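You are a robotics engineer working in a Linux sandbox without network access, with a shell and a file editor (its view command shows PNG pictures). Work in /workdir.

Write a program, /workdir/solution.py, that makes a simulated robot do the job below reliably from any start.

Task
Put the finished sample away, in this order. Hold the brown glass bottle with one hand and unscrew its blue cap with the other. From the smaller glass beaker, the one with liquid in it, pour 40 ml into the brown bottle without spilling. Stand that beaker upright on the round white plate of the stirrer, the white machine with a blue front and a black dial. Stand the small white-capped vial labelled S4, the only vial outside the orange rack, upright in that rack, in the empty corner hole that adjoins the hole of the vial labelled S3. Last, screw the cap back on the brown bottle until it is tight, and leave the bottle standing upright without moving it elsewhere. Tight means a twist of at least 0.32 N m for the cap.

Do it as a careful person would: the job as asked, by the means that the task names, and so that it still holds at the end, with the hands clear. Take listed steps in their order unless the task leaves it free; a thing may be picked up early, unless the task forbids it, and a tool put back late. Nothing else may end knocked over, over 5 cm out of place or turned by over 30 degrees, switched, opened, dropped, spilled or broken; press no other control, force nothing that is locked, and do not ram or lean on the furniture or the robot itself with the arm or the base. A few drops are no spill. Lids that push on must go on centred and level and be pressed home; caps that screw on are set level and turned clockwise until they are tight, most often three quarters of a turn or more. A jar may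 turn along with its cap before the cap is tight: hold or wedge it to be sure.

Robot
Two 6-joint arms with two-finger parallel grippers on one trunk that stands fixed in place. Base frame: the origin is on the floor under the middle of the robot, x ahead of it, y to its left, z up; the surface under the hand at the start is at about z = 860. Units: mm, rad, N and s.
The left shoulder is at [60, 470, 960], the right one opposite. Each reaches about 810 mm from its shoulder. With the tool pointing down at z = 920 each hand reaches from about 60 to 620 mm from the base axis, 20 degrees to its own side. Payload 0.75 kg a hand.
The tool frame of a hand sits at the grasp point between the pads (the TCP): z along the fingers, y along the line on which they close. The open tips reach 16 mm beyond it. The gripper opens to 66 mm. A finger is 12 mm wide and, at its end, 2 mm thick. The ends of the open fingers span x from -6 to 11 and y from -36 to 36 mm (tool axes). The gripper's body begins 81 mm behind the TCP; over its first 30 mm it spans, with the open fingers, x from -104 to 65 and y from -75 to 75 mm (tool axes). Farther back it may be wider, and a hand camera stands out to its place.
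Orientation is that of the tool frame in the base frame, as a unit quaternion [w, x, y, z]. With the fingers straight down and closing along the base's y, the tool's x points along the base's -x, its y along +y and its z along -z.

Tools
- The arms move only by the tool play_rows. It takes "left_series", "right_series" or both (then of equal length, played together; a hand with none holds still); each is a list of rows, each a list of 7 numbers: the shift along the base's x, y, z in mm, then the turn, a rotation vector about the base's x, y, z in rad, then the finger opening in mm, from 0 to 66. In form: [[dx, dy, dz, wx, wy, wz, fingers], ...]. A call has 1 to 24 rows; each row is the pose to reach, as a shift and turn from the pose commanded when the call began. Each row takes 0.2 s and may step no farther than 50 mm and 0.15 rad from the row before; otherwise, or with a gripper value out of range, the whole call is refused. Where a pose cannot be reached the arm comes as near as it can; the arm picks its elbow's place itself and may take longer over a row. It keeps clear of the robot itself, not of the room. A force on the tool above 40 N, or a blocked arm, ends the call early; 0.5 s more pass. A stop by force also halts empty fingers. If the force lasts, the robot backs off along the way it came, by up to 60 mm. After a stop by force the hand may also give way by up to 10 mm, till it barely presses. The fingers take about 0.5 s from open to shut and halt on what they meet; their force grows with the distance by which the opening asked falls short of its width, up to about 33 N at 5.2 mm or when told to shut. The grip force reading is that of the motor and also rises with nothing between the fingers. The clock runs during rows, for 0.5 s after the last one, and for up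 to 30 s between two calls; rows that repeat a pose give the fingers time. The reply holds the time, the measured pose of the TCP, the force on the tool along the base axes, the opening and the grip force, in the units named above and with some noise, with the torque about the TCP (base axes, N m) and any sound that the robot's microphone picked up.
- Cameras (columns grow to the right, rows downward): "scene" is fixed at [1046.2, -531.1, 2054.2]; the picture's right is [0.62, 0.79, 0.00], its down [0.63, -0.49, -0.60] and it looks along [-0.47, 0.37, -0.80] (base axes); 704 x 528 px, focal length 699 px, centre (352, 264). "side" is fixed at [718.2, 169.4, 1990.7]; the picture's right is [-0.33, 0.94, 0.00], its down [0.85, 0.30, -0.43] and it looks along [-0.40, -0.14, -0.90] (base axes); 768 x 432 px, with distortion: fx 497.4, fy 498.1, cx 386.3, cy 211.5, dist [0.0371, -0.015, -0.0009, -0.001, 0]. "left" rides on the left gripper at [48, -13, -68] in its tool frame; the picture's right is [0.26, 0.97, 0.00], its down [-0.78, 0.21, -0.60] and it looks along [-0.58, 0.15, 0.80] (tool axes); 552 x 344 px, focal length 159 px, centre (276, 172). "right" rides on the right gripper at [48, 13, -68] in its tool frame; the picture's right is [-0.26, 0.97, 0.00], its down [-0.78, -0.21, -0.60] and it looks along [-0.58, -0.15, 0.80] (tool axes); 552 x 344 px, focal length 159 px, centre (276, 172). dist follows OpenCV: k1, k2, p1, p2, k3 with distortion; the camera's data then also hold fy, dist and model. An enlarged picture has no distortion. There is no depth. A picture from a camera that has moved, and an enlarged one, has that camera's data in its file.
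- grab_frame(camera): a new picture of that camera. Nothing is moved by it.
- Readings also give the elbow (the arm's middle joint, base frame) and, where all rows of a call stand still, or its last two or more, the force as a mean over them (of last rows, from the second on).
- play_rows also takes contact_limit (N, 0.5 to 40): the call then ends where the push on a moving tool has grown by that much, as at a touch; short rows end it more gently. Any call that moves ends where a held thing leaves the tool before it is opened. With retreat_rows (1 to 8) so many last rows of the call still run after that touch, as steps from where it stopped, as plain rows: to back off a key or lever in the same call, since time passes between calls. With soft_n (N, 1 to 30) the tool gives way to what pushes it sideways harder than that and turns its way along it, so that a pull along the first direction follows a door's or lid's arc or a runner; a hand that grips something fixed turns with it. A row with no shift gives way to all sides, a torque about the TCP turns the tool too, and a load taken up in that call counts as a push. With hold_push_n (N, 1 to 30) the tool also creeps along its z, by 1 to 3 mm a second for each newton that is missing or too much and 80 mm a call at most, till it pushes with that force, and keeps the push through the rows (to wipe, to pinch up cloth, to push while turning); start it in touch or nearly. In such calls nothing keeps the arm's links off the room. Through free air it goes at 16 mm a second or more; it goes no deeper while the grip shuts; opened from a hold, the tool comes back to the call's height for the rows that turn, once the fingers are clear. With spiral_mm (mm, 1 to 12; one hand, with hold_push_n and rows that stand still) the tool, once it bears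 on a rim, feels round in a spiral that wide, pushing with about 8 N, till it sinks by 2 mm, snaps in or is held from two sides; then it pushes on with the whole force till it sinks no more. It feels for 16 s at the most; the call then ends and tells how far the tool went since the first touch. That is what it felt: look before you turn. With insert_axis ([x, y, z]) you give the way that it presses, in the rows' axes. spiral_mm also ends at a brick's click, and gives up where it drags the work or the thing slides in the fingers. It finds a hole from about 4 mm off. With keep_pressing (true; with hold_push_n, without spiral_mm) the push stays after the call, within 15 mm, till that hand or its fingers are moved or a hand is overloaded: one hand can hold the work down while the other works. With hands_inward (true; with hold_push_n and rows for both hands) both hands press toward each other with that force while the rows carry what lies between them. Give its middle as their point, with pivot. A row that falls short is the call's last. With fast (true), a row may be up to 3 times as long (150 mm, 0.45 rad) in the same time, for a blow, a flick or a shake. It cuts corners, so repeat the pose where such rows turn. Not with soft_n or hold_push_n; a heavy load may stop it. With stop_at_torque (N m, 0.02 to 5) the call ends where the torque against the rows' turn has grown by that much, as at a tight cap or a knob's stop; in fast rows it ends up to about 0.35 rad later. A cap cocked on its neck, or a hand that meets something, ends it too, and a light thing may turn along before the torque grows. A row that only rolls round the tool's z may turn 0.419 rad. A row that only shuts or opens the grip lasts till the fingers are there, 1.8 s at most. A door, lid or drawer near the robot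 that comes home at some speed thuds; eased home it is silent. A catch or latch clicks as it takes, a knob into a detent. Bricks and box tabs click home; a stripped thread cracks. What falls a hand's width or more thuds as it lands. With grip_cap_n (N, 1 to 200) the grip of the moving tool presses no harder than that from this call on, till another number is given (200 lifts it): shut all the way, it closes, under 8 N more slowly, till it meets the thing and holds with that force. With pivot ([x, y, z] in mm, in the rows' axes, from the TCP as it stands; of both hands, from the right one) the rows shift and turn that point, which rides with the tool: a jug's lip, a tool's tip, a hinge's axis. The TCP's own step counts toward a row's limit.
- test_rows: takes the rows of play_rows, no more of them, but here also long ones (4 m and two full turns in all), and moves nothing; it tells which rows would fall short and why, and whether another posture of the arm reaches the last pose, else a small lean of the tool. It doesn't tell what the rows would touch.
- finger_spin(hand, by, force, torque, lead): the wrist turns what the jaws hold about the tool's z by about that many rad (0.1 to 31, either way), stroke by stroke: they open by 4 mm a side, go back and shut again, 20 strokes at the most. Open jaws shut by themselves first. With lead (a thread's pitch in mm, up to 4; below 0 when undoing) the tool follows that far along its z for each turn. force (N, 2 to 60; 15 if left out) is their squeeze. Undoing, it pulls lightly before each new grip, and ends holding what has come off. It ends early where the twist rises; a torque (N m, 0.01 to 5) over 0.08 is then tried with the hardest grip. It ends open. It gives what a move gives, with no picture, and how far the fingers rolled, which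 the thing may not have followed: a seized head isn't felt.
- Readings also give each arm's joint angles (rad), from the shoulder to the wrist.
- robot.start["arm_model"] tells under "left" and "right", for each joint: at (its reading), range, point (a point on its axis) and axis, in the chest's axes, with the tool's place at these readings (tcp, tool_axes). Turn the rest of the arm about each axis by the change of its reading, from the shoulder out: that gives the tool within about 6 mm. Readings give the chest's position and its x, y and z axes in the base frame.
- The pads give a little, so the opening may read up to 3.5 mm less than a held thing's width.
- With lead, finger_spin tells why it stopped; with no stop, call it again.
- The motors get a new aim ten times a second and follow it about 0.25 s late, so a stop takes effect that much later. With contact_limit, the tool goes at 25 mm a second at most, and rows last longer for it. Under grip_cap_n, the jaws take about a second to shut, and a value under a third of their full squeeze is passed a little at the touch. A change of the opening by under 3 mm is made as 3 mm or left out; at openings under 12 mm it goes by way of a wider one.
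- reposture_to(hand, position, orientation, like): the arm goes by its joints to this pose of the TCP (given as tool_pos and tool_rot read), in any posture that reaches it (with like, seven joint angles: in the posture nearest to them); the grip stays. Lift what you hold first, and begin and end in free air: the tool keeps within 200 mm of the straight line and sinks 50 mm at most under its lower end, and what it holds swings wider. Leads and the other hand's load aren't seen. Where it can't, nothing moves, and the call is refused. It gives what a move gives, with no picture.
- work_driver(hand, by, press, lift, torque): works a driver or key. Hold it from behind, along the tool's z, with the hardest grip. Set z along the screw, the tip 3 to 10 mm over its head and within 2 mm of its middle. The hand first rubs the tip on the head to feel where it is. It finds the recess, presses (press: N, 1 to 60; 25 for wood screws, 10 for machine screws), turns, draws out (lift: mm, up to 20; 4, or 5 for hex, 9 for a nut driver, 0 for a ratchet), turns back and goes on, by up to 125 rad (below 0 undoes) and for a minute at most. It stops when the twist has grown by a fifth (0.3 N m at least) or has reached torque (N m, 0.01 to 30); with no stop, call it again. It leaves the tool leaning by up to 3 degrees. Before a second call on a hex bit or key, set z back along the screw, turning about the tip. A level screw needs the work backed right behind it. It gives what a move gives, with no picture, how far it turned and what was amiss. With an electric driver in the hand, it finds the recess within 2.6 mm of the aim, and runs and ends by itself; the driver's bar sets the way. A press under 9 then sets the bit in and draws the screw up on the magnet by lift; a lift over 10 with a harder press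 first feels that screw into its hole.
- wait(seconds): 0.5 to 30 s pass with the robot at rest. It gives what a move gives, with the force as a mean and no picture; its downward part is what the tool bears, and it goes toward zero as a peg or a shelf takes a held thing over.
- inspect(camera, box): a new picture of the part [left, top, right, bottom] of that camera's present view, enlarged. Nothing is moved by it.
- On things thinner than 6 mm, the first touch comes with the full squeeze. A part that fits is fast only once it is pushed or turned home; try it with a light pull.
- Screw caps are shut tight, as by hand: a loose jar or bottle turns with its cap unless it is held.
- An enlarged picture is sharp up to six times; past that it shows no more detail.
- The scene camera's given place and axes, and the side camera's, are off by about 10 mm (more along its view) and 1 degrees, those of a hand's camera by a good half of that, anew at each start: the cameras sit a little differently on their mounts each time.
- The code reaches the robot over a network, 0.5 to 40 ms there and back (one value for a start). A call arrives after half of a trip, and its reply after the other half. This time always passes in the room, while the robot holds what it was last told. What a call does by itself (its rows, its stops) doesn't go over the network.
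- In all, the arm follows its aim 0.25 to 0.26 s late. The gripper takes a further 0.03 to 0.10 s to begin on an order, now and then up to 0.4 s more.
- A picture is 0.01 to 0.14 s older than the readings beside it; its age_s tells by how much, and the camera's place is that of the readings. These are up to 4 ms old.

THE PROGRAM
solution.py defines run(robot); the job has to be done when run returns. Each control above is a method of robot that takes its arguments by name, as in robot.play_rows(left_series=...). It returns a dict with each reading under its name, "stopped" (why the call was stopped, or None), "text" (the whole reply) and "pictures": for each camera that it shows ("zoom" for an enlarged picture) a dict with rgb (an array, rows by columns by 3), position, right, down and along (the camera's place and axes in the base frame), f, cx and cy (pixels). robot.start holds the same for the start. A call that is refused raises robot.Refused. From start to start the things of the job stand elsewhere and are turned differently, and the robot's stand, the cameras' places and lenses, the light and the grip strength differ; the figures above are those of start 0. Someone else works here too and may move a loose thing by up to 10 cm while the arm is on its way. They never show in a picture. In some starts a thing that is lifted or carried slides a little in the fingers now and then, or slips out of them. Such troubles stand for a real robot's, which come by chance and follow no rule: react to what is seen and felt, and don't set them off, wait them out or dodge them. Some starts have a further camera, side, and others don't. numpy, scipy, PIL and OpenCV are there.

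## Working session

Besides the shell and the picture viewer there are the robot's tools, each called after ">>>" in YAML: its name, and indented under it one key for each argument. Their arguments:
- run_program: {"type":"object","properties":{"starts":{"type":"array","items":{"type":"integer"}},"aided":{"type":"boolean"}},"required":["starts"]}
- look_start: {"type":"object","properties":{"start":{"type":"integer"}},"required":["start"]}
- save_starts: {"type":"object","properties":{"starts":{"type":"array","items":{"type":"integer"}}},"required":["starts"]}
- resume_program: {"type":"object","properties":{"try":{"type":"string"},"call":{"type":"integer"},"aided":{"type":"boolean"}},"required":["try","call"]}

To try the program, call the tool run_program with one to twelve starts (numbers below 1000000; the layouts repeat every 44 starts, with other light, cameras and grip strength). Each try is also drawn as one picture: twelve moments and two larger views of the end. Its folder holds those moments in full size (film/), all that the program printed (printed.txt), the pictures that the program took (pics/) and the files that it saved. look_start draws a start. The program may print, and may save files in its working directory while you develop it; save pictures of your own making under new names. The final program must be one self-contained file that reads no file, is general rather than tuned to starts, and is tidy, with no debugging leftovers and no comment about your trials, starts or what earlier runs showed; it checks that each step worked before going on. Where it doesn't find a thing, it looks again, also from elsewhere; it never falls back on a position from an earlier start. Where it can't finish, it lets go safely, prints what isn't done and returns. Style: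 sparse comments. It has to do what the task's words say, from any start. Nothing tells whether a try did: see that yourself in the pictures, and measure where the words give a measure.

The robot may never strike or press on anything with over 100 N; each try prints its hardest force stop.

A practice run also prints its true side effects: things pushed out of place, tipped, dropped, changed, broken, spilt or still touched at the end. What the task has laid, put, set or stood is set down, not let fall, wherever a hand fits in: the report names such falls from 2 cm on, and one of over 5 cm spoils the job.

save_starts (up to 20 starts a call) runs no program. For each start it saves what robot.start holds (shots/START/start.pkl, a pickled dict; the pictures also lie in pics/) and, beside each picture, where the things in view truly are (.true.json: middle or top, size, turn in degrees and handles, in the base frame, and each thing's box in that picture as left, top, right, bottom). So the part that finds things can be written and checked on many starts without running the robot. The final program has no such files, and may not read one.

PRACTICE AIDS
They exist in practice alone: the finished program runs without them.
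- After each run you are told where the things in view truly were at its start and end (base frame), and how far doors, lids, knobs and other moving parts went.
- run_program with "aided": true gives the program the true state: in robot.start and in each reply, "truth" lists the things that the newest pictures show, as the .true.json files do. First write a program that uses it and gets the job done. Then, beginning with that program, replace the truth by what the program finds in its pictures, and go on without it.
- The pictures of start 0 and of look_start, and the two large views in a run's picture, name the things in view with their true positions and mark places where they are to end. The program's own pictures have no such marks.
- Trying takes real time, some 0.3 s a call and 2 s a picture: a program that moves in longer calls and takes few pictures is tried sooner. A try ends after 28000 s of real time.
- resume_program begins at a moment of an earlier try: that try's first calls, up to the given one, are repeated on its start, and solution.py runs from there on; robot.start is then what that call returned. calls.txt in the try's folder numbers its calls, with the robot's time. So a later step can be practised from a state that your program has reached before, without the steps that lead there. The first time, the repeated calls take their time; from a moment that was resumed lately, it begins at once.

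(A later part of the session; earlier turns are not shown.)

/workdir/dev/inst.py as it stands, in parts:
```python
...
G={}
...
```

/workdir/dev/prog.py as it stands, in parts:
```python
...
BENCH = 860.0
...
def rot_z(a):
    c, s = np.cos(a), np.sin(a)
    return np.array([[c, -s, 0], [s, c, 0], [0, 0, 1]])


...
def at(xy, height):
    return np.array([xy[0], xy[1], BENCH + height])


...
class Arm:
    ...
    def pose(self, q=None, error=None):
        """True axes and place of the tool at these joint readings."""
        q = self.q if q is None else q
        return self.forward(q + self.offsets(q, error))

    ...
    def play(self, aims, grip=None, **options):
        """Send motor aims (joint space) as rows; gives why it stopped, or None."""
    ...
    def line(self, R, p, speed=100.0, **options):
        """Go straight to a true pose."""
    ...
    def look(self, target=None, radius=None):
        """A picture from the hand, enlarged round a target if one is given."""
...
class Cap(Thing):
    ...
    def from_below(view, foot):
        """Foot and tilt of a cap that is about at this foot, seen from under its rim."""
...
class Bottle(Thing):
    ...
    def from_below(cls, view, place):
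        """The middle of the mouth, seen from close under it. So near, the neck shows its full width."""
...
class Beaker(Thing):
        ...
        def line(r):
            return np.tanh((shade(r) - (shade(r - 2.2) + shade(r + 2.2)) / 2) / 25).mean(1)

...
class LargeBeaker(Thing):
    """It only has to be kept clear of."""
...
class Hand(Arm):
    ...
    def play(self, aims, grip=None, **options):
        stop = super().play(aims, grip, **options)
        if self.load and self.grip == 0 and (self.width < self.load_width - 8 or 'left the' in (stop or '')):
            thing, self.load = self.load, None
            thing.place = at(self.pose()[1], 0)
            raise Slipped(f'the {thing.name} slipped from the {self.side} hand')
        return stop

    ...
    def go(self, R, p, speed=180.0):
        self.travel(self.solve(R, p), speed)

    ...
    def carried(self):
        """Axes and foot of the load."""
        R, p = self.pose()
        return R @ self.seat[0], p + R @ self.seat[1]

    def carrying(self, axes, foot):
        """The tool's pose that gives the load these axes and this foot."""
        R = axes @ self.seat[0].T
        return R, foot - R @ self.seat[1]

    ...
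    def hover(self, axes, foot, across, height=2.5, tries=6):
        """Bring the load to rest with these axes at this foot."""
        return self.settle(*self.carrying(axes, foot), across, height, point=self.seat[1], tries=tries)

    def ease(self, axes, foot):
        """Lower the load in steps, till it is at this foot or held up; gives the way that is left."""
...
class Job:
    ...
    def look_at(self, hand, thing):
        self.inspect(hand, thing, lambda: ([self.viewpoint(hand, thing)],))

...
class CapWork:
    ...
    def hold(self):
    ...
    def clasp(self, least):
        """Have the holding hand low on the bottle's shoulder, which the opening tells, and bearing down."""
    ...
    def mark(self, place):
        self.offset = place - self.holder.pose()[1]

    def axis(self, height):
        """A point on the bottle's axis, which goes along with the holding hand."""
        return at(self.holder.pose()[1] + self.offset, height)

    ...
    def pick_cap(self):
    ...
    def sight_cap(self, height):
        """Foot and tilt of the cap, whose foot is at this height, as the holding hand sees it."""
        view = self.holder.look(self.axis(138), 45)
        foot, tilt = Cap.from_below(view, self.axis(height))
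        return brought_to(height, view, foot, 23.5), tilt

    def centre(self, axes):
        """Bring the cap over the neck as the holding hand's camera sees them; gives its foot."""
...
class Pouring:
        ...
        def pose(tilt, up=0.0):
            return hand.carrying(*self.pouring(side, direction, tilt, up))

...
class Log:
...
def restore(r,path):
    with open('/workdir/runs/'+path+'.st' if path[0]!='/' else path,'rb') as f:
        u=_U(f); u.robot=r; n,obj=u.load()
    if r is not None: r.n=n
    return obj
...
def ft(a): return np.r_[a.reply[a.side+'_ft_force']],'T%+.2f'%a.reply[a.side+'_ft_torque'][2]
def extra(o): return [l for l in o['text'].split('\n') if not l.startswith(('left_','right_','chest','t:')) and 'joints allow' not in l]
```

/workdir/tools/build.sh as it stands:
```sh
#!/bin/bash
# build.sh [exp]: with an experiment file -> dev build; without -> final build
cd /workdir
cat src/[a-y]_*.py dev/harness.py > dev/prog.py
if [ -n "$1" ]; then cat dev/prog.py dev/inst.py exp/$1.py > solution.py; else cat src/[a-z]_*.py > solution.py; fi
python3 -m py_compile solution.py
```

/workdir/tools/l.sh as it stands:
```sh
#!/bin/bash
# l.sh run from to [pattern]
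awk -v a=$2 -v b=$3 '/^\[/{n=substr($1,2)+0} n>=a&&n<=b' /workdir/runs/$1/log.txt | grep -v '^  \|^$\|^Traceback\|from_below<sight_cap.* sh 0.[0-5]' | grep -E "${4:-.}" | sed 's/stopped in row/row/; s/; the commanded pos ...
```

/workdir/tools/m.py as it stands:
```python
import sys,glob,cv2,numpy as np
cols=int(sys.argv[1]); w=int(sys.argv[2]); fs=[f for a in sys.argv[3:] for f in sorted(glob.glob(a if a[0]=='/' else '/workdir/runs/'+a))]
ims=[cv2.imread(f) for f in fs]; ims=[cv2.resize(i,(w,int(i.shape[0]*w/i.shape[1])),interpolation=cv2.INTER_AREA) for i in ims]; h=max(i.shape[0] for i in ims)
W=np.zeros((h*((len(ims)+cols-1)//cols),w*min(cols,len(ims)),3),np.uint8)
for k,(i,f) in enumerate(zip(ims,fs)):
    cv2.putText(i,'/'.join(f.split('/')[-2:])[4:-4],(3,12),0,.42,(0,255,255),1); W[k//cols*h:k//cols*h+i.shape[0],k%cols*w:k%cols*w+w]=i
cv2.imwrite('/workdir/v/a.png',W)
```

>>> resume_program:
  try: "031_start119"
  call: 376
  aided: true

```text
start 119: the program crashed; ended at 1067 s after 183 calls; force stops 0; side effects: reagent is still touched; reagent/cap is still touched; picture: runs/032_start119/film.png
truly, at the start (base frame, mm): lab bottle middle [471.0, -73.0, 928.0], turned -95.0 degrees; small beaker middle [437.0, -286.0, 896.0], turned 69.0 degrees; stirrer plate top [700.0, -220.0, 930.0], turned -90.0 degrees; sample vial middle [400.0, 0.0, 888.0], turned -90.0 degrees; vial rack back third hole top [583.0, 34.0, 864.0], turned -87.0 degrees; cap middle [471.0, -73.0, 989.0], turned -95.0 degrees; fluorescence detector zero key middle [601.0, 540.0, 992.0], slid to -0.0 (shut 0.0, open 1.0); fluorescence detector ex key middle [600.0, 560.0, 999.0], slid to -0.0 (shut 0.0, open 1.0); fluorescence detector read key middle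 [601.0, 540.0, 961.0], slid to -0.0 (shut 0.0, open 1.0); vial cap middle [400.0, 0.0, 914.0], turned -90.0 degrees; fluorescence detector ok key middle [600.0, 568.0, 953.0], slid to -0.0 (shut 0.0, open 1.0); medium beaker middle [535.0, -210.0, 907.0], turned -70.0 degrees; cell lid middle [694.0, 411.0, 1059.0], turned to -0.0 degrees (shut 0.0, open 120.0); bottle cap middle [650.0, -95.0, 1023.0], turned -90.0 degrees; sponge middle [525.0, -350.0, 873.0]; glass syringe middle [537.0, 274.0, 865.0], turned 86.0 degrees
truly, at the end (base frame, mm): lab bottle middle [471.0, -60.0, 928.0], turned -77.0 degrees; small beaker middle [700.0, -221.0, 966.0], turned 66.0 degrees; stirrer plate top [700.0, -220.0, 930.0], turned -90.0 degrees; sample vial middle [585.0, 34.0, 892.0], turned -76.0 degrees; vial rack back third hole top [583.0, 35.0, 864.0], turned -87.0 degrees; cap middle [458.0, -26.0, 1007.0], turned -57.0 degrees; vial cap middle [541.0, 32.0, 918.0], turned -84.0 degrees; stir bar middle [538.0, -111.0, 864.0], turned -70.0 degrees; sample vial middle [541.0, 32.0, 892.0], turned -84.0 degrees; vial cap middle [585.0, 34.0, 918.0], turned -76.0 degrees; vial cap middle [539.0, 74.0, 918.0], turned -92.0 degrees; sample vial middle [539.0, 74.0, 892.0], turned -92.0 degrees; vial cap middle [581.0, 77.0, 918.0], turned -79.0 degrees; vial rack middle [560.0, 75.0, 873.0], turned -87.0 degrees; pure water bottle middle [650.0, -95.0, 946.0], turned -90.0 degrees; vial cap middle [537.0, 116.0, 918.0], turned -100.0 degrees
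truly, parts that move: fluorescence detector zero key slides from 0 (shut) to 1 (open) mm: -0 at the start, -0 to -0 on the way, -0 at the end; fluorescence detector ex key slides from 0 (shut) to 1 (open) mm: -0 at the start, -0 to -0 on the way, -0 at the end; fluorescence detector read key slides from 0 (shut) to 1 (open) mm: -0 at the start, -0 to -0 on the way, -0 at the end; fluorescence detector ok key slides from 0 (shut) to 1 (open) mm: -0 at the start, -0 to -0 on the way, -0 at the end; cell lid turns from 0 (shut) to 120 (open) degrees: -0 at the start, -0 to -0 on the way, -0 at the end; stirrer dial turns from 0 (shut) to 180 (open) degrees: 0 at the start, 0 to 0 on the way, 0 at the end; mixer cup slides from 0 (shut) to 4 (open) mm: -0 at the start, -0 to -0 on the way, -0 at the end; syringe plunger slides from 0 (shut) to 60 (open) mm: -0 at the start, -0 to -0 on the way, -0 at the end
0 (0, 0) z 121.0 seen [ 0.7 -0.3] true [ 0.  0. 65.]
1 (2, 0) z 136.3 seen [2.6 0.3] true [-8.  8. 81.]
    None ['the right tool went since the first touch: [-1.3, 9.3, -1.2]'] 15s [-1.1  9.2 -1. ] [-12.3  -9.3   8.1] T-0.10 hw 58.8 True
    z 135.4 [0.9 7.6] [461.0, -43.0, 1008.0] 2 [471.0, -60.0, 928.0] 0
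2 (0, 2) z 120.6 seen [0.4 0.3] true [ 0.  0. 66.]
3 (-2, 0) z 136.3 seen [-1.4  0.4] true [-9.  9. 81.]
    None ['the right tool went since the first touch: [3.0, -6.8, 0.3]'] 17s [ 2.9 -7.   0.5] [-10.2  -6.4  -0.2] T+0.00 hw 58.8 True
    z 136.9 [ 3.4 -5.2] [465.0, -57.0, 1010.0] 2 [470.0, -61.0, 928.0] 1
4 (0, -2) z 137.0 seen [ 0.4 -2.6] true [-13.   9.  82.]
    None ['the right tool went since the first touch: [-0.9, 0.3, -1.5]'] 18s [-0.8  0.4 -1.4] [10.1  3.7  9. ] T+0.04 hw 58.8 True
    z 135.6 [ 0.  -2.3] [458.0, -50.0, 1008.0] 3 [471.0, -60.0, 928.0] 0
5 (3, 3) z 136.0 seen [3.4 4.1] true [-16.  24.  80.]
    None ['the right tool went since the first touch: [1.9, 9.6, -1.8]'] 18s [ 2.   9.7 -1.7] [-3.2 -7.9  6.1] T-0.01 hw 58.6 True
Traceback (most recent call last):
  File "solution.py", line 2094, in run
    off=caps.sight_cap(z)[0]-caps.axis(z)
        ~~~~~~~~~~~~~~^^^
  File "solution.py", line 1634, in sight_cap
    foot, tilt = Cap.from_below(view, self.axis(height))
                 ~~~~~~~~~~~~~~^^^^^^^^^^^^^^^^^^^^^^^^^
  File "solution.py", line 851, in from_below
    raise Failed('the cap does not show over the bottle')
<run_path>.Failed: the cap does not show over the bottle
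```

```bash
cd /workdir; ls runs/032_start119 | head -80; cat src/d_things.py
```

```text
calls.txt
f378_1_Cap.jpg
f378_1_Cap.vw
f383_2_Bottle.jpg
f383_2_Bottle.vw
f387_3_Bottle.jpg
f387_3_Bottle.vw
f404_4_Cap.jpg
f404_4_Cap.vw
f408_5_Cap.jpg
f408_5_Cap.vw
f410_6_Cap.jpg
f410_6_Cap.vw
f411_7_Cap.jpg
f411_7_Cap.vw
f411_8_Cap.jpg
f411_8_Cap.vw
f411_9_Cap.jpg
f411_9_Cap.vw
f414_10_Cap.jpg
f414_10_Cap.vw
f421_11_Cap.jpg
f421_11_Cap.vw
f421_12_Cap.jpg
f421_12_Cap.vw
f421_13_Cap.jpg
f421_13_Cap.vw
f423_14_Cap.jpg
f423_14_Cap.vw
f423_15_Cap.jpg
f423_15_Cap.vw
f423_16_Cap.jpg
f423_16_Cap.vw
f434_17_Cap.jpg
f434_17_Cap.vw
f434_18_Cap.jpg
f434_18_Cap.vw
f434_19_Cap.jpg
f434_19_Cap.vw
f437_20_Cap.jpg
f437_20_Cap.vw
f437_21_Cap.jpg
f437_21_Cap.vw
f437_22_Cap.jpg
f437_22_Cap.vw
f438_23_Cap.jpg
f438_23_Cap.vw
f443_24_Cap.jpg
f443_24_Cap.vw
f443_25_Cap.jpg
f443_25_Cap.vw
f443_26_Cap.jpg
f443_26_Cap.vw
f446_27_Cap.jpg
f446_27_Cap.vw
f446_28_Cap.jpg
f446_28_Cap.vw
f446_29_Cap.jpg
f446_29_Cap.vw
f453_30_Cap.jpg
f453_30_Cap.vw
f453_31_Cap.jpg
f453_31_Cap.vw
f453_32_Cap.jpg
f453_32_Cap.vw
f455_33_Cap.jpg
f455_33_Cap.vw
f455_34_Cap.jpg
f455_34_Cap.vw
f455_35_Cap.jpg
f455_35_Cap.vw
f458_36_Cap.jpg
f458_36_Cap.vw
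f458_37_Cap.jpg
f458_37_Cap.vw
f458_38_Cap.jpg
f458_38_Cap.vw
f459_39_Cap.jpg
f459_39_Cap.vw
f466_40_Cap.jpg


class Thing:
    """Something that stands on the bench: its outline as (radius, height) steps, its looks and its place."""

    name, outline, circles, edges = '', [], [], []
    spread = (10, 10, 2, 1e-5, 1e-5, 1e-5)
    likely, certain = 0.45, 0.4
    sway = 1e-5

    def __init__(self, place=None):
        self.place, self.axes = place, np.eye(3)

    def middle(self):
        return self.place + self.outline[-1][1] / 2 * UP

    def size(self):
        return float(np.hypot(self.outline[0][0], self.outline[-1][1] / 2)) + 10

    def gap(self, points):
        """Distance from the nearest of these points."""
        d = points - self.place
        out = np.hypot(d[:, 0], d[:, 1])
        return min(float(np.hypot(np.maximum(out - r, 0), np.maximum(d[:, 2] - h, 0)).min()) for r, h in self.outline)

    def search(self, plane, views, taken=()):
        """Look for it all over a plane."""
        for place, score in plane.search(views, self.circles, 8):
            if score > self.likely and all(other.gap(place[None]) > 0 for other in taken):
                self.place = place
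                return True
        return False

    def confirm(self, view, height=0.0):
        """Measure its place in a close picture, if it stands where it was thought to."""
        place, axes, share = fit([view], self.edges, at(self.place, height), self.axes, self.spread, (8, 4, 2, 1.3))
        if share[0] < self.certain or abs(place[2] - BENCH - height) > 7:
            return False
        self.place, self.axes = place, axes
        return True

    def follow(self, view, axes, foot):
        """Its axes and foot between the fingers, from a view in the tool's frame and what they last were."""
        seen, turned, share = fit([view], self.edges, foot, axes, (4, 0.7, 4, 1e-5, self.sway, 1e-5), (8, 4, 2, 1.3))
        return (turned, seen) if share[0] > 0.8 * self.certain else (axes, foot)


def cap_edge(foot, keep=None):
    return Edge([ring(23.7, foot), ring(23.7, foot + 25), ring(23.1, foot + 26)], blueness, 15, hull=True, keep=keep)


def neck_edge(radius):
    return Edge([ring(radius, 113), ring(radius, 136)], darkness, 12, hull=True, keep=lambda p: p[:, 2] > 117)


def brought_to(height, view, middle, radius):
    """The middle of a level ring that is known to lie at this height, from where its near side was seen."""
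    near = radius * level(bearing(view.p - middle))
    ray = middle + near - view.p
    return view.p + ray * (BENCH + height - view.p[2]) / ray[2] - near


class Cap(Thing):
    name, outline = 'blue cap', [(23.5, 26)]
    circles, edges = [(23, 26, blueness, 25)], [cap_edge(0)]
    sway = 0.1
    SEATED, LOOSE = 116.0, 120.0

    @staticmethod
    def from_below(view, foot):
        """Foot and tilt of a cap that is about at this foot, seen from under its rim."""
        near = level(bearing(view.p - foot))
        edges = [cap_edge(0, lambda p: p[:, 2] > 2), Edge([ring(23.5, 0, 90)], darkness, 8, keep=lambda p: p @ near > 12)]
        fits = [fit([view], edges, foot + up * UP, spread=(3, 3, 5, 0.03, 0.03, 1e-5), reaches=(6, 3, 1.5, 1.0)) for up in (-6, 0, 6)]
        foot, axes, share = max(fits, key=lambda found: found[2][0])
        if share[0] < 0.4:
            raise Failed('the cap does not show over the bottle')
        return foot, np.arccos(min(axes[2, 2], 1))


class Bottle(Thing):
    name = 'brown bottle'
    MOUTH = 136.0
    BODY = [Edge([ring(35, 3), ring(35, 88), ring(17.5, 113)], darkness, 15, hull=True, keep=lambda p: p[:, 2] < 110)]
    NECK = [neck_edge(17.5)]
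    likely = 0.8

    def __init__(self):
        super().__init__()
        self.wear_cap(True)

    def wear_cap(self, capped):
        self.capped = capped
        self.outline = [(35, 92), (28, 106), (23.5, 146) if capped else (18.5, self.MOUTH)]
        self.edges = self.BODY + ([cap_edge(Cap.SEATED)] if capped else self.NECK)
        self.circles = [(35, 88, darkness, 30), (23, 142, blueness, 25) if capped else (35, 2, darkness, 30)]

    @classmethod
    def from_below(cls, view, place):
        """The middle of the mouth, seen from close under it. So near, the neck shows its full width."""
        ahead = level(bearing(place - view.p))
        fits = [fit([view], [neck_edge(18.4)], place + s * ahead, spread=(4, 4, 3, 1e-5, 1e-5, 1e-5), reaches=(6, 3, 1.5, 1.0))
                for s in (-7, 0, 7)]
        place, _, share = max(fits, key=lambda found: found[2][0])
        if share[0] < 0.4:
            raise Failed("the bottle's neck does not show")
        return brought_to(cls.MOUTH, view, place + cls.MOUTH * UP, 18.5)

    def confirm(self, view, height=0.0):
        """Also notes, by the colour of its top, whether it wears the cap."""
        capped, top = self.capped, view.project(self.place + ring(8, 130, 12))
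        if view.inside(top).all():
            self.wear_cap(np.median(view.sample(view.signal(blueness), top[None])) > 25)
        found = super().confirm(view, height)
        if not found:
            self.wear_cap(capped)
        return found


class Beaker(Thing):
    name, outline = 'small beaker', [(28, 71)]
    RIM, BORE, HEIGHT, FLOOR = 26.2, 24.5, 70.0, 1.5
    ML_PER_MM = np.pi * BORE ** 2 / 1000
    circles = [(26, 70, darkness, 6, True)]
    edges = [Edge([ring(RIM, HEIGHT)], darkness, 6, width=1.3),
             Edge([ring(24.6, 0.3), ring(25.7, 2), ring(25.7, 66)], darkness, 4, width=0.8, hull=True, keep=lambda p: p[:, 2] < 60)]
    likely, certain = 0.38, 0.35

    def follow(self, view, axes, foot):
        """Clear glass has faint edges, so every way of sliding is tried: turn, drop, depth, side shift, side lean."""
        def seat(x):
            swing = turn(np.radians([x[4], x[0], 0]))
            up = swing @ axes[:, 2]
            return swing @ axes, swing @ foot - np.outer(x[1], up) + np.outer(x[2], np.cross([0, 1, 0], up)) + [0, x[3], 0]

        def misfit(x):
            aligned = np.mean([edge.alignment(view, *seat(x)) for edge in self.edges], axis=0)
            return 4e-5 * x[0] ** 2 + 0.0012 * x[2] ** 2 + 0.004 * (x[3] ** 2 + x[4] ** 2) - aligned

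        def refined(x):
            return minimize(lambda y: misfit(y)[0], x, method='Nelder-Mead',
                            options=dict(initial_simplex=np.vstack([x, x + np.eye(5)]), xatol=0.1, fatol=1e-3))

        drops, depths = np.mgrid[-9:42, -9:10].reshape(2, -1)
        turns = np.arange(-46, 19, 2)
        misfits = np.array([misfit([a, drops, depths, 0, 0]) for a in turns])
        i, j = np.unravel_index(misfits.argmin(), misfits.shape)
        best = refined(np.array([turns[i], drops[j], depths[j], 0, 0], float))
        unmoved = min(misfit([0, *np.mgrid[-2.5:3:0.5, -3:3.5:0.5].reshape(2, -1), y, 0]).min() for y in (-1, -0.5, 0, 0.5, 1))
        if best.fun > min(-0.25, unmoved - 0.065):
            return axes, foot
        turned, feet = seat(best.x)
        return turned, feet[0]

    def content(self, view):
        """Millilitres by the liquid's surface, or None if it does not show."""
        levels = np.arange(3, 62, 0.25)
        uv = view.project(self.place + ring(self.BORE, 0, 90) + levels[:, None, None] * UP)
        out = (np.roll(uv, -1, 1) - np.roll(uv, 1, 1))[..., ::-1] * [1, -1]
        out *= np.sign(((uv - uv.mean(1, keepdims=True)) * out).sum((1, 2), keepdims=True))
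        out *= 0.8 * view.f / view.depth(self.middle()) / np.linalg.norm(out, axis=2, keepdims=True)
        wet = cv2.GaussianBlur(view.signal(wetness), (0, 0), 1.0)
        score = np.tanh((view.sample(wet, uv - out) - view.sample(wet, uv + out)) / 15).mean(1)
        best = score.argmax()
        if score[best] < 0.3:
            return None
        weight = np.maximum(score - 0.6 * score[best], 0) * (np.abs(levels - levels[best]) < 3)
        return float(weight @ levels / weight.sum() - self.FLOOR) * self.ML_PER_MM

    def spout(self, view):
        """Bearing of the spout in a picture from above."""
        bearings, span = np.radians(np.arange(0, 360, 5.0)), np.radians(np.linspace(-12, 12, 9))
        dark = cv2.GaussianBlur(view.signal(darkness), (0, 0), 0.3 * view.f / view.depth(self.place + self.HEIGHT * UP))
        a = bearings[:, None] + span

        def shade(r):
            return view.sample(dark, view.project(self.place + np.dstack([r * np.cos(a), r * np.sin(a), 0 * a + self.HEIGHT])))

        def line(r):
            return np.tanh((shade(r) - (shade(r - 2.2) + shade(r + 2.2)) / 2) / 25).mean(1)

        return bearings[np.argmax(line(self.RIM + 3 - 7.8 * np.abs(span)) - line(self.RIM))]

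    @classmethod
    def tilt_for(cls, content):
        """The tilt at which this much stays in the beaker."""
        x = (np.arange(200) / 100 - 0.995) * cls.BORE
        tilts = np.radians(np.arange(88, 5, -0.25))[:, None]
        depth = np.maximum(cls.HEIGHT - cls.FLOOR - (cls.BORE - x) * np.tan(tilts) + 1.3 / np.cos(tilts), 0)
        return float(np.interp(content, depth @ np.sqrt(cls.BORE ** 2 - x ** 2) * cls.BORE / 50000, tilts[:, 0]))


class LargeBeaker(Thing):
    """It only has to be kept clear of."""

    name, outline = 'large beaker', [(42, 96)]
    circles = [(34.8, 94, darkness, 6, True)]
    likely = 0.42


class Vial(Thing):
    name, outline = 'vial S4', [(15, 60)]
    circles = [(14.7, 60, brightness, 8)]
    edges = [Edge([ring(14.7, 60)], brightness, 5, either=True)]
    likely, certain = 0.65, 0.6


class Plate(Thing):
    TOP = 70.0
    name, outline = "stirrer's plate", [(100, TOP)]
    circles = [(67, TOP, brightness, 6)]
    edges = [Edge([ring(67.2, TOP - 6.5), ring(67.2, TOP)], brightness, 3, hull=True, either=True)]


class Rack(Thing):
    """Its x points to the back, away from the robot."""

    name, outline = 'orange rack', [(83, 65)]
    HOLES = [(x, y) for x in (-21, 21) for y in (-42, 0, 42)]
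    TOP, FLOOR = 26.0, 4.0
    edges = [Edge([rectangle((0, 0), (94, 136), TOP, 30)], orangeness, 20)] + [
        Edge([rectangle(hole, (32, 32), 26, 6)], darkness, 6) for hole in HOLES]
    spread = (10, 10, 2, 1e-5, 1e-5, 0.1)
    likely, certain = 0.3, 0.25

    def hole(self, xy):
        return self.place + self.axes @ [*xy, self.FLOOR]

    def gap(self, points):
        d = np.abs((points - self.place) @ self.axes) - [47, 68, self.TOP]
        vials = [Vial(self.hole(hole)).gap(points) for hole in self.HOLES]
        return min(float(np.linalg.norm(np.maximum(d, 0), axis=1).min()), *vials)

    def search(self, plane, views, taken=()):
        """Look for an orange rectangle of its size."""
        votes, count = 0, 0
        for view in views:
            flat, valid = plane.lay(view, orangeness, 22)
            if valid.any():
                orange = (flat > np.median(flat[valid]) + 70) & valid
                votes += cv2.morphologyEx(orange.astype(np.uint8), cv2.MORPH_CLOSE, np.ones((31, 31))) * valid
                count += valid.astype(int)
        share = (votes / np.maximum(count, 3)).astype(np.float32)
        s = np.arange(-66, 67) * plane.step
        found = []
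        for heading in np.radians(np.arange(-88, 90, 4)):
            x, y = np.abs(np.dstack(np.meshgrid(s, s, indexing='ij')) @ rot_z(heading)[:2, :2]).transpose(2, 0, 1)
            inside = (x < 47) & (y < 68)
            around = (x < 62) & (y < 83) & ~inside
            score = cv2.filter2D(share, -1, (inside / inside.sum() - around / around.sum()).astype(np.float32))
            found.append((*plane.peaks(score, 1)[0], heading))
        place, score, heading = max(found, key=lambda entry: entry[1])
        if score > self.likely:
            self.place, self.axes = place, rot_z(heading)
        return score > self.likely


def label_scores(view, foot):
    """How well the label of a vial reads as S1, S2 and S3."""
    a, z = np.meshgrid(bearing(view.p - foot) + np.arange(-20, 20, 0.25) / 14, np.arange(49, 25, -0.25))
    flat = view.sample(view.signal(darkness), view.project(foot + np.dstack([14 * np.cos(a), 14 * np.sin(a), z])))

    def ink(image):
        return cv2.GaussianBlur(image, (0, 0), 1.5) - cv2.GaussianBlur(image, (0, 0), 6)

    scores = []
    for digit in '123':
        best = -1
        for scale in (0.9, 1.0, 1.1):
            text = np.zeros((120, 160), np.uint8)
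            cv2.putText(text, 'S', (12, 100), cv2.FONT_HERSHEY_SIMPLEX, 3.7, 255, 9)
            cv2.putText(text, digit, (86, 100), cv2.FONT_HERSHEY_SIMPLEX, 2.6, 255, 9)
            text = cv2.resize(text, None, fx=scale / 2, fy=0.5, interpolation=cv2.INTER_AREA).astype(np.float32)
            best = max(best, cv2.matchTemplate(ink(flat), ink(text), cv2.TM_CCOEFF_NORMED).max())
        scores.append(float(best))
    return scores
```

```bash
cd /workdir; python3 tools/m.py 3 520 'runs/032_start119/f411_8_Cap.jpg' 'runs/032_start119/f414_10_Cap.jpg' 'runs/032_start119/f423_15_Cap.jpg' 'runs/032_start119/f434_18_Cap.jpg' 'runs/032_start119/f437_21_Cap.jpg' 'runs/032_start119/f438_23_Cap.jpg'; tools/l.sh 032_start119 376 470 | cut -c1-220 | head -150
```

```text
[378 t726] fit Cap confirm<inspect<look_at sh 0.98 [320.5 -159.8 -1.9] moved [-0.9 -0.7 -1.9] tilt0.0 err [-5.5 2.2 -1.9]
[383 t747] fit Bottle confirm<confirm<inspect sh 0.62 [462.8 -60.9 0.1] moved [-0.8 -1.2 0.1] tilt0.0 err [-7.2 2.1 0.1]
[387 t753] fit Bottle confirm<confirm<inspect sh 0.77 [464.9 -61.3 1.9] moved [2. -0.4 1.9] tilt0.0 err [-5.1 1.7 1.9]
[404 t780] fit Cap confirm<inspect<pick_cap sh 0.99 [320.2 -160.5 -0.8] moved [-0.3 -0.7 -0.8] tilt0.0 err [-5.8 1.5 -0.8]
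[408 t786] fit Cap confirm<pick_cap<run sh 0.92 [321.2 -160.3 1.3] moved [1. 0.2 1.3] tilt0.0 err [-4.8 0.7 -0.7]
[410 t788] fit Cap follow<review<pick_cap sh 0.88 [6.5 -0.1 -840.5] moved [-0.2 -0.1 0.1] tilt160.4 
[411 t788] fit Cap from_below<run<<module> sh 0.88 [465.2 -58.8 0.3] moved [5.5 -2.2 0.3] tilt0.0 err [139.2 102.2 -40.7]
[411 t788] fit Cap from_below<run<<module> sh 0.88 [465.3 -58.9 0.5] moved [0.2 2.3 0.5] tilt0.0 err [139.3 102.1 -40.5]
[411 t788] fit Cap from_below<run<<module> sh 0.84 [465.4 -59. 0.7] moved [-5. 6.7 0.7] tilt0.0 err [139.4 102. -40.3]
[414 t793] fit Cap follow<review<centre sh 0.87 [7.3 0.2 -841.2] moved [0.9 0.3 -0.7] tilt158.9 
[421 t805] fit Cap from_below<sight_cap<centre sh 0.83 [464.3 -59.1 144.7] moved [-0.5 -0.5 4.8] tilt2.0 err [-5.8 2.5 -1.3]
[421 t805] fit Cap from_below<sight_cap<centre sh 0.82 [464.4 -59.2 145. ] moved [-0.4 -0.6 -0.9] tilt1.9 err [-5.7 2.4 -1. ]
[421 t805] fit Cap from_below<sight_cap<centre sh 0.81 [464.6 -59.3 145.3] moved [-0.2 -0.7 -6.6] tilt1.9 err [-5.6 2.3 -0.7]
[423 t807] fit Cap from_below<sight_cap<centre sh 0.83 [464. -58.3 141. ] moved [-0.8 0.2 5. ] tilt2.0 err [-6.1 2.3 -1. ]
[423 t807] fit Cap from_below<sight_cap<centre sh 0.83 [464.1 -58.4 141.2] moved [-0.7 0.1 -0.7] tilt2.0 err [-6. 2.2 -0.8]
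[423 t807] fit Cap from_below<sight_cap<centre sh 0.83 [464.2 -58.5 141.5] moved [-0.6 0. -6.5] tilt2.0 err [-5.9 2.1 -0.5]
[434 t826] fit Cap from_below<sight_cap<run sh 0.72 [463.9 -58.6 118.7] moved [-0.3 0. 3.8] tilt1.6 err [-6.2 2.7 -1.3]
[434 t826] fit Cap from_below<sight_cap<run sh 0.72 [464.1 -58.8 119.2] moved [-0.1 -0.2 -1.8] tilt1.9 err [-6. 2.6 -0.8]
[434 t826] fit Cap from_below<sight_cap<run sh 0.85 [464.2 -58.3 119.9] moved [-0. 0.3 -7.1] tilt0.9 err [-5.8 2.5 -0.1]
[437 t829] fit Cap from_below<run<<module> sh 0.65 [453.1 -49.7 -2.1] moved [-5.7 4.3 -2.1] tilt0.0 err [-16.9 11.3 -151.1]
[437 t829] fit Cap from_below<run<<module> sh 0.45 [464.5 -58.8 0.7] moved [0.3 -0.4 0.7] tilt0.0 err [-5.5 2.2 -148.3]
[437 t829] fit Cap from_below<run<<module> sh 0.37 [473.1 -62.8 3.8] moved [3.4 -0.1 3.8] tilt0.0 err [3.1 -1.8 -145.2]
[438 t829] fit Cap follow<review<centre sh 0.87 [7.4 0.1 -841.1] moved [0.1 -0. 0.1] tilt157.4 
[443 t837] fit Cap from_below<sight_cap<centre sh 0.83 [453.8 -50.9 140.3] moved [-0.3 -0.5 4.8] tilt1.0 err [-6.2 1.9 -0.7]
[443 t837] fit Cap from_below<sight_cap<centre sh 0.84 [453.9 -51. 140.6] moved [-0.3 -0.6 -1. ] tilt1.0 err [-6.2 1.8 -0.5]
[443 t837] fit Cap from_below<sight_cap<centre sh 0.84 [454. -51. 140.8] moved [-0.2 -0.6 -6.7] tilt0.9 err [-6.1 1.8 -0.2]
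[446 t841] fit Cap from_below<sight_cap<centre sh 0.81 [453.8 -50.2 143.6] moved [-0.3 0.2 5. ] tilt1.2 err [-6.3 2.6 -1.4]
[446 t841] fit Cap from_below<sight_cap<centre sh 0.84 [453.9 -50.3 143.9] moved [-0.2 0.1 -0.7] tilt1.2 err [-6.2 2.5 -1.1]
[446 t841] fit Cap from_below<sight_cap<centre sh 0.86 [454. -50.4 144.2] moved [-0.1 0. -6.4] tilt1.1 err [-6.1 2.4 -0.8]
[453 t852] fit Cap from_below<sight_cap<run sh 0.84 [456.3 -49.7 135.1] moved [2.1 0.7 4.8] tilt2.1 err [-6. 1.9 -0.9]
[453 t852] fit Cap from_below<sight_cap<run sh 0.84 [456.4 -49.8 135.5] moved [2.2 0.6 -0.8] tilt2.1 err [-5.9 1.8 -0.5]
[453 t852] fit Cap from_below<sight_cap<run sh 0.86 [456.5 -49.9 135.8] moved [2.3 0.5 -6.5] tilt2.1 err [-5.8 1.8 -0.2]
[458 t872] fit Cap from_below<run<<module> sh 0.45 [451. -48.5 0.3] moved [2. -2.3 0.3] tilt0.0 err [-8. 6.5 -137.7]
[458 t872] fit Cap from_below<run<<module> sh 0.52 [451.7 -49.8 2.5] moved [-2.7 0.8 2.5] tilt0.0 err [-7.3 5.2 -135.5]
[458 t872] fit Cap from_below<run<<module> sh 0.62 [464.7 -58.9 0.2] moved [4.9 -3.8 0.2] tilt0.0 err [5.7 -3.9 -137.8]
[459 t872] fit Cap follow<review<centre sh 0.87 [8.4 0.1 -841.9] moved [1. -0.1 -0.8] tilt151.8 
[466 t884] fit Cap from_below<sight_cap<centre sh 0.85 [466.1 -58.6 143.7] moved [1.4 0.1 4.2] tilt1.8 err [-6.2 2.1 -1.3]
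[466 t884] fit Cap from_below<sight_cap<centre sh 0.85 [466.3 -58.7 144. ] moved [1.6 0. -1.5] tilt1.9 err [-6.1 2. -1. ]
[466 t884] fit Cap from_below<sight_cap<centre sh 0.85 [466.4 -58.8 144.3] moved [1.7 -0.1 -7.2] tilt1.9 err [-5.9 1.9 -0.7]Traceback (most recent call last):
  File "/workdir/tools/m.py", line 3, in <module>
    ims=[cv2.imread(f) for f in fs]; ims=[cv2.resize(i,(w,int(i.shape[0]*w/i.shape[1])),interpolation=cv2.INTER_AREA) for i in ims]; h=max(i.shape[0] for i in ims)
                                                                                                                                       ~~~^^^^^^^^^^^^^^^^^^^^^^^^^
ValueError: max() iterable argument is empty
```

View /workdir/v/a.png

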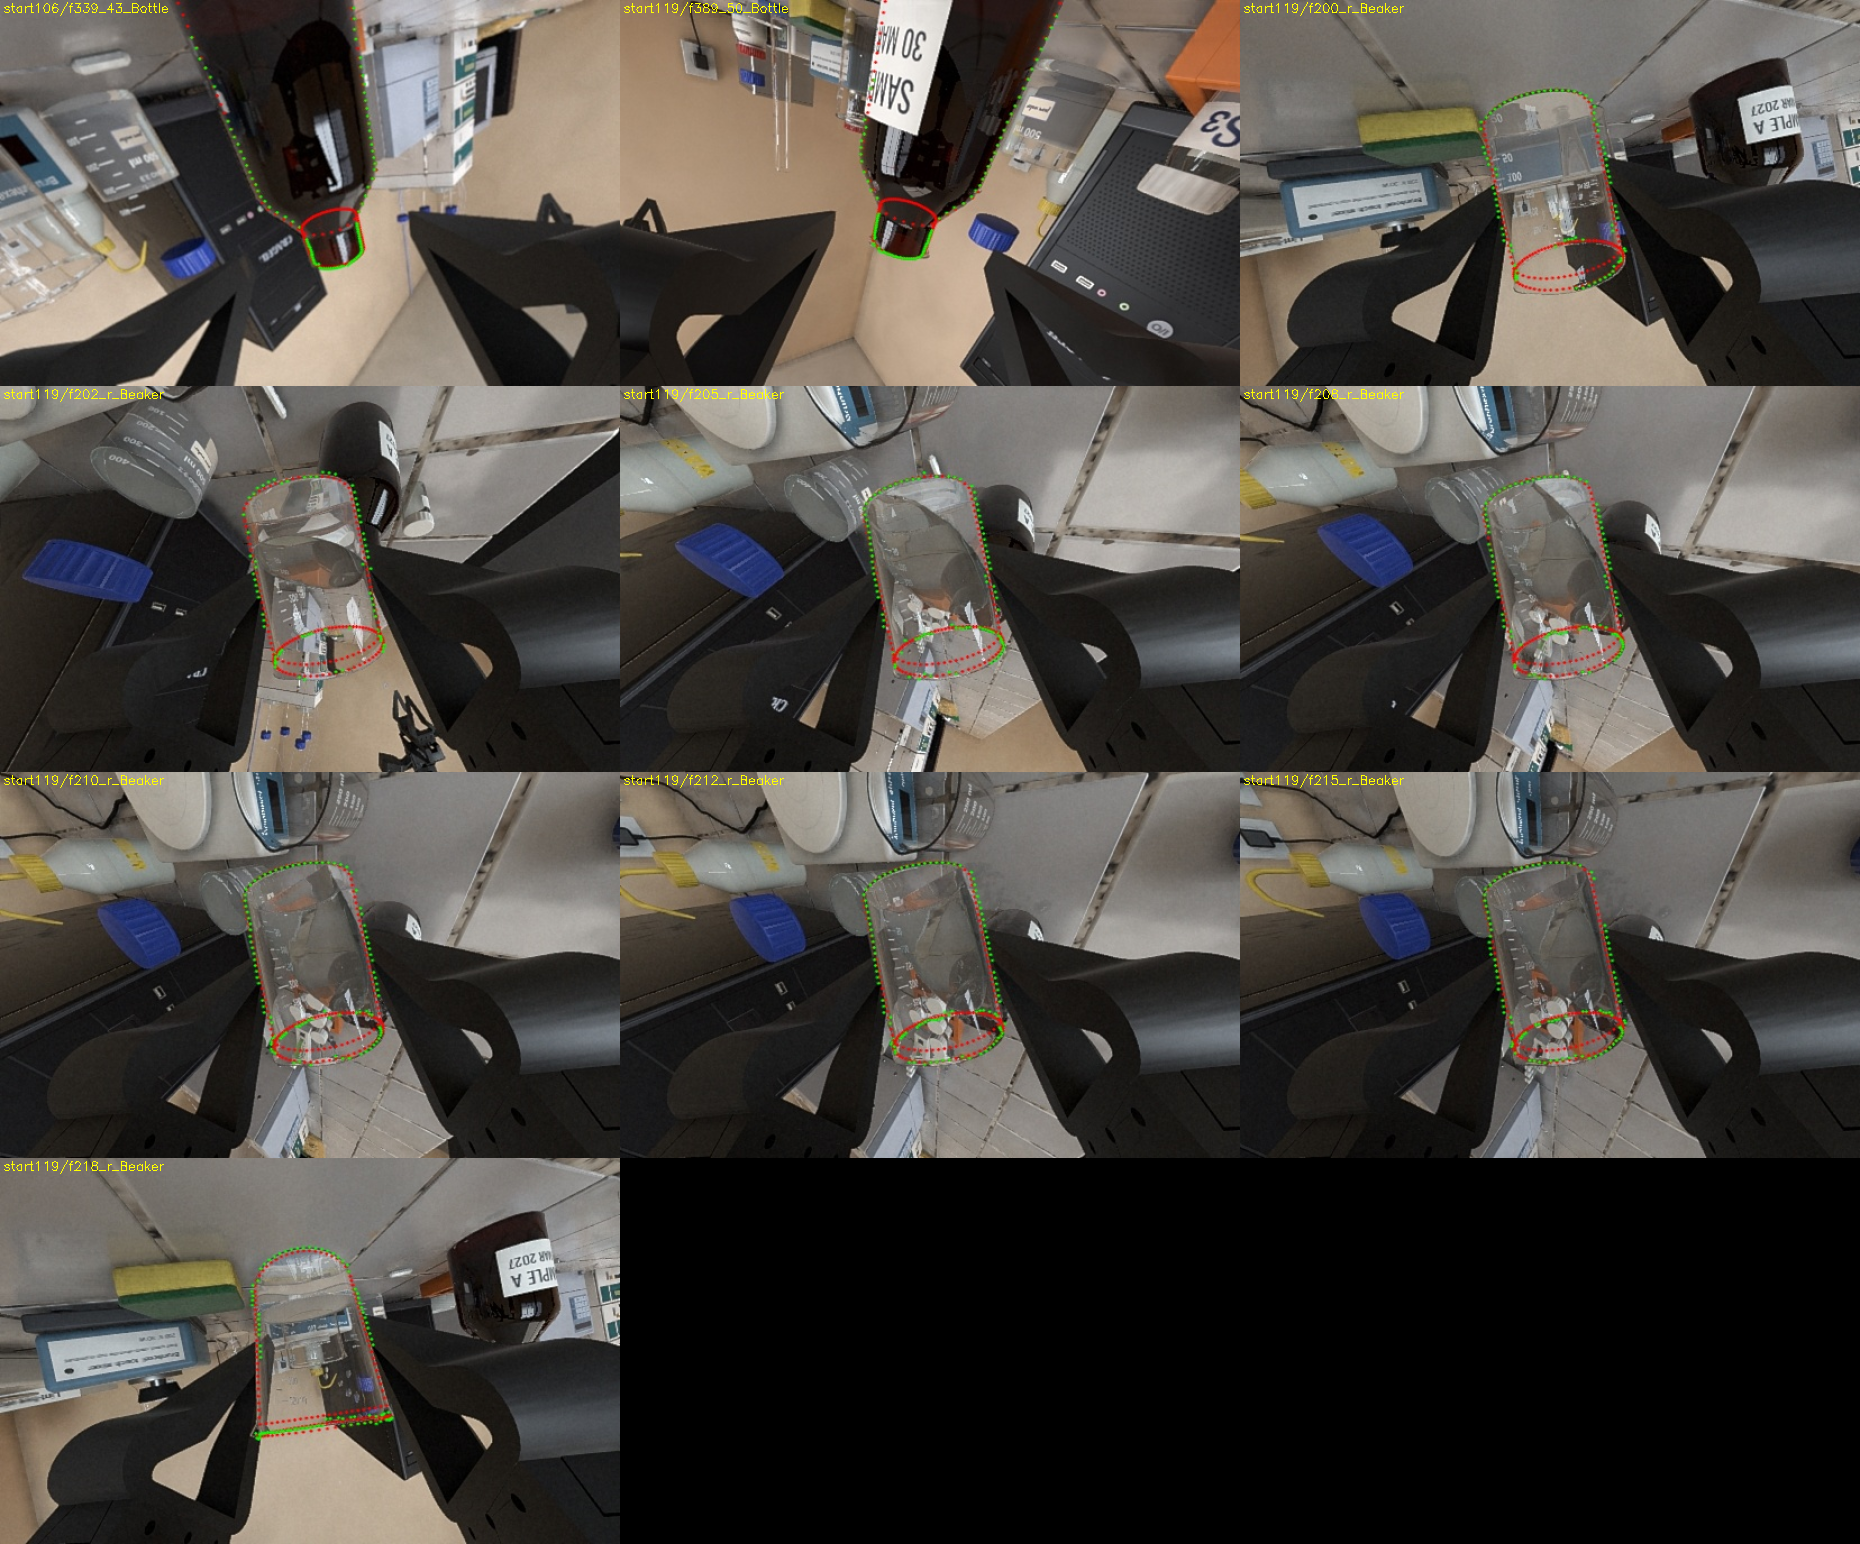

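```bash
cd /workdir; cat > exp/s1.py <<'EOF'
def run(robot):
    r=G['r']=Log(robot); G['keep']=True
    k0,(job,caps,pouring,racking)=restore(r,'031_start119/s5')
    job.large_beaker=LargeBeaker()
    job.look_at(job.right,job.cap); caps.hold(); caps.pick_cap()
    hand,axes=caps.turner,rot_z(np.mean(caps.ends)); H=caps.holder
    caps.mark(Bottle.from_below(H.look(caps.axis(125),35),caps.axis(0)))
    hand.go(*hand.carrying(axes,caps.axis(154)))
    for k,(dx,dy) in enumerate([(1.5,0),(0,1.5),(-1.5,0),(0,-1.5),(2.5,0),(0,2.5),(-2.5,0),(0,-2.5),(3,3),(-3,-3),(0,0)]):
        foot=caps.centre(axes)+[dx,dy,0]
        hand.hover(axes,foot,0.5)
        off0=caps.sight_cap(hand.carried()[1][2]-BENCH)[0]-caps.axis(0)
        t0=np.array(r.truth['cap']['centre'])-r.truth['lab bottle']['centre']
        left=hand.ease(axes,at(foot,112))
        z=hand.carried()[1][2]-BENCH; off=caps.sight_cap(z)[0]-caps.axis(z)
        print(k,(dx,dy),'above',off0[:2],t0[:2],'z %.1f'%z,'seen',off[:2],'true',np.array(r.truth['cap']['centre'])-r.truth['lab bottle']['centre'],flush=True)
        if left>16:
            p0=hand.pose()[1]; t0=r.last['t']
            s=hand.play([hand.q+hand.lag]*3,hold_push_n=4,spiral_mm=4,insert_axis=[0,0,-1])
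            z=hand.carried()[1][2]-BENCH; print('   ',s,extra(hand.reply),'%.0fs'%(r.last['t']-t0),hand.pose()[1]-p0,*ft(hand),'hw',H.width,H.push.any())
            off=caps.sight_cap(z)[0]-caps.axis(z)
            print('    z %.1f'%z,off[:2],r.truth['cap']['centre'],r.truth['cap']['tilt'],r.truth['lab bottle']['centre'],r.truth['lab bottle']['tilt'],flush=True)
            caps.clasp(50)
        for _ in range(2): hand.line(*hand.carrying(axes,caps.axis(148)),speed=25)
EOF
tools/build.sh s1; cat tools/m.py; tools/l.sh 031_start119 385 520 | cut -c1-200 | grep -v follow | head -90
```

```text
import sys,glob,cv2,numpy as np
cols=int(sys.argv[1]); w=int(sys.argv[2]); fs=[f for a in sys.argv[3:] for f in sorted(glob.glob(a if a[0]=='/' else '/workdir/runs/'+a))]
ims=[cv2.imread(f) for f in fs]; ims=[cv2.resize(i,(w,int(i.shape[0]*w/i.shape[1])),interpolation=cv2.INTER_AREA) for i in ims]; h=max(i.shape[0] for i in ims)
W=np.zeros((h*((len(ims)+cols-1)//cols),w*min(cols,len(ims)),3),np.uint8)
for k,(i,f) in enumerate(zip(ims,fs)):
    cv2.putText(i,'/'.join(f.split('/')[-2:])[4:-4],(3,12),0,.42,(0,255,255),1); W[k//cols*h:k//cols*h+i.shape[0],k%cols*w:k%cols*w+w]=i
cv2.imwrite('/workdir/v/a.png',W)
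[385 t750] fit Bottle confirm<confirm<g sh 0.62 [463.2 -61.5 -0.4] moved [-0.3 -1.7 -0.4] tilt0.0 err [-6.8 1.5 -0.4]
[385 t750] Bottle.confirm True False blue -16.14
[389 t756] fit Bottle confirm<confirm<g sh 0.75 [467.5 -63.9 3.1] moved [4.2 -2.4 3.1] tilt0.0 err [-2.5 -0.9 3.1]
[389 t756] Bottle.confirm True False blue -31.41
[396 t770] shut left brown bottle 57.80 [463.7 -60.7 104.5]
[397 t772] hold left 1.22 0.44 1.59 w 57.60
[400 t776] fit Cap confirm<inspect<pick_cap sh 0.99 [320.4 -160.4 -0.6] moved [0.2 -0.6 -0.6] tilt0.0 err [-5.6 1.6 -0.6]
[403 t782] shut right blue cap 45.60 [321.4 -160.3 20.6]
[404 t782] fit Cap confirm<pick_cap<refit sh 0.91 [321.3 -160.5 -0.1] moved [0.9 -0.1 -0.1] tilt0.0 err [-4.7 1.5 -0.1]
[406 t784] review Cap pick_cap<refit NEW turn [0. 0.1 -0. ] foot [-0.1 -0.1 0.1] err [-5. 1. -0.6] tilt 0.27 0
[407 t784] fit Bottle sight_neck<refit<close sh 0.88 [463.3 -59.6 1.7] moved [-4. 3.2 1.7] tilt0.0 err [-5.7 1.4 1.7]
[411 t790] review Cap centre<refit NEW turn [0. 1.7 -0. ] foot [0.8 0.3 -0.9] err [-6.8 2.8 1.1] tilt 0.95 1
[418 t802] fit Cap from_below<sight_cap<centre sh 0.83 [463.7 -60. 141.8] moved [0.9 -0.7 3.8] tilt2.4 err [-6.5 2.6 -0.2]
[418 t802] fit Cap from_below<sight_cap<centre sh 0.83 [463.8 -60. 142. ] moved [1. -0.8 -2. ] tilt2.4 err [-6.4 2.5 0. ]
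[418 t802] fit Cap from_below<sight_cap<centre sh 0.83 [463.9 -60.1 142.3] moved [1.1 -0.9 -7.7] tilt2.3 err [-6.3 2.4 0.2]
[423 t810] fit Cap from_below<sight_cap<centre sh 0.82 [462.6 -59.4 141.3] moved [-0.2 -0.3 3.3] tilt2.5 err [-6.7 2.1 -0.8]
[423 t810] fit Cap from_below<sight_cap<centre sh 0.82 [462.7 -59.5 141.5] moved [-0.1 -0.3 -2.5] tilt2.4 err [-6.6 2. -0.5]
[423 t810] fit Cap from_below<sight_cap<centre sh 0.82 [462.8 -59.6 141.8] moved [-0. -0.4 -8.2] tilt2.4 err [-6.5 1.9 -0.3]
[428 t819] ease refit 24.54 [17.3 14.6 9.3] T+0.09 [462.2 -58.8 136.4]
[430 t820] review Cap centre<refit NEW turn [0. 1.1 -0. ] foot [0.6 0.3 -0.7] err [-6.1 2.7 -0.1] tilt 0.74 2
[432 t822] fit Cap from_below<sight_cap<centre sh 0.85 [463. -59.3 141.5] moved [0.2 -0.3 3.5] tilt2.2 err [-6.3 2.3 -0.6]
[432 t822] fit Cap from_below<sight_cap<centre sh 0.85 [463.1 -59.3 141.7] moved [0.3 -0.3 -2.3] tilt2.2 err [-6.2 2.2 -0.3]
[432 t822] fit Cap from_below<sight_cap<centre sh 0.85 [463.2 -59.4 142. ] moved [0.4 -0.4 -8. ] tilt2.2 err [-6.1 2.2 -0.1]
[438 t833] ease refit 24.77 [16.7 14.5 14.2] T+0.10 [464.1 -59.4 136.6]
[440 t835] review Cap centre<refit NEW turn [0. 1. -0.] foot [0.5 0.2 -0.4] err [-6.3 3. 0.2] tilt 0.51 1
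[444 t841] fit Cap from_below<sight_cap<centre sh 0.85 [463.2 -58.9 143.6] moved [0.5 0.1 5.6] tilt1.6 err [-5.9 1.8 -0.4]
[444 t841] fit Cap from_below<sight_cap<centre sh 0.85 [463.4 -59. 143.9] moved [0.6 0. -0.1] tilt1.6 err [-5.8 1.7 -0.2]
[444 t841] fit Cap from_below<sight_cap<centre sh 0.85 [463.5 -59.1 144.1] moved [0.7 -0.1 -5.9] tilt1.6 err [-5.7 1.6 0.1]
[450 t852] ease refit 24.14 [4.3 4. 8.9] T+0.03 [461.9 -56.5 136.2]
[452 t853] review Cap centre<refit NEW turn [0. 1.2 -0. ] foot [0.6 0.2 -0.5] err [-7. 2.8 -0.4] tilt 1.01 0
[456 t859] fit Cap from_below<sight_cap<centre sh 0.86 [463.1 -59.5 140.3] moved [0.2 -0.5 2.3] tilt1.1 err [-6. 2.3 -0.7]
[456 t859] fit Cap from_below<sight_cap<centre sh 0.83 [463.2 -59.5 140.5] moved [0.3 -0.6 -3.5] tilt1.1 err [-5.9 2.2 -0.5]
[456 t859] fit Cap from_below<sight_cap<centre sh 0.83 [463.2 -59.6 140.7] moved [0.4 -0.6 -9.3] tilt1.1 err [-5.9 2.2 -0.3]
[462 t870] ease refit 24.39 [14.8 11.4 10.6] T+0.07 [463.9 -61.2 136.4]
[464 t872] review Cap centre<refit NEW turn [0. 1.2 -0. ] foot [0.5 0.2 -0.4] err [-6.1 3.2 0.2] tilt 0.50 1
[471 t884] fit Cap from_below<sight_cap<centre sh 0.70 [462.3 -59. 141.9] moved [-0.4 -0.2 3.9] tilt1.0 err [-6.9 2.2 -2.1]
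[471 t884] fit Cap from_below<sight_cap<centre sh 0.85 [462.8 -58.8 143.8] moved [0.1 -0. -0.2] tilt1.6 err [-6.4 1.9 -0.2]
[471 t884] fit Cap from_below<sight_cap<centre sh 0.85 [462.9 -58.9 144. ] moved [0.2 -0.1 -6. ] tilt1.6 err [-6.3 1.8 0. ]
[478 t896] ease refit 24.37 [17.4 18.5 14.7] T+0.00 [459.9 -55.9 136.5]
[479 t898] Traceback (most recent call last):
<run_path>.Failed: the cap does not go over the neck
[484 t907] review Cap put<set_aside NEW turn [0. 1.9 -0. ] foot [0.2 -0.1 -0.1] err [-5. 1.3 -0. ] tilt 0.75 1
[491 t919] ease put 15.69 [-0.4 0.7 8.5] T+0.02 [321.6 -158.7 0.7]
[508 t949] fit Bottle confirm<confirm<g sh 0.60 [461.8 -57.9 -0.6] moved [-5.7 6. -0.6] tilt0.0 err [-6.2 3.1 -0.6]
[508 t949] Bottle.confirm True False blue -16.86
[510 t952] fit Cap confirm<inspect<look_at sh 0.98 [320.4 -158.4 -1.9] moved [-1.2 0.3 -1.9] tilt0.0 err [-5.6 1.6 -1.9]
[515 t973] fit Bottle confirm<confirm<g sh 0.69 [461.6 -60.1 -0.5] moved [-0.1 -2.2 -0.5] tilt0.0 err [-6.4 0.9 -0.5]
[515 t973] Bottle.confirm True False blue -11.49
[519 t979] fit Bottle confirm<confirm<g sh 0.71 [464.3 -61.6 2.3] moved [2.7 -1.5 2.3] tilt0.0 err [-3.7 -0.6 2.3]
[519 t979] Bottle.confirm True False blue -27.43
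```

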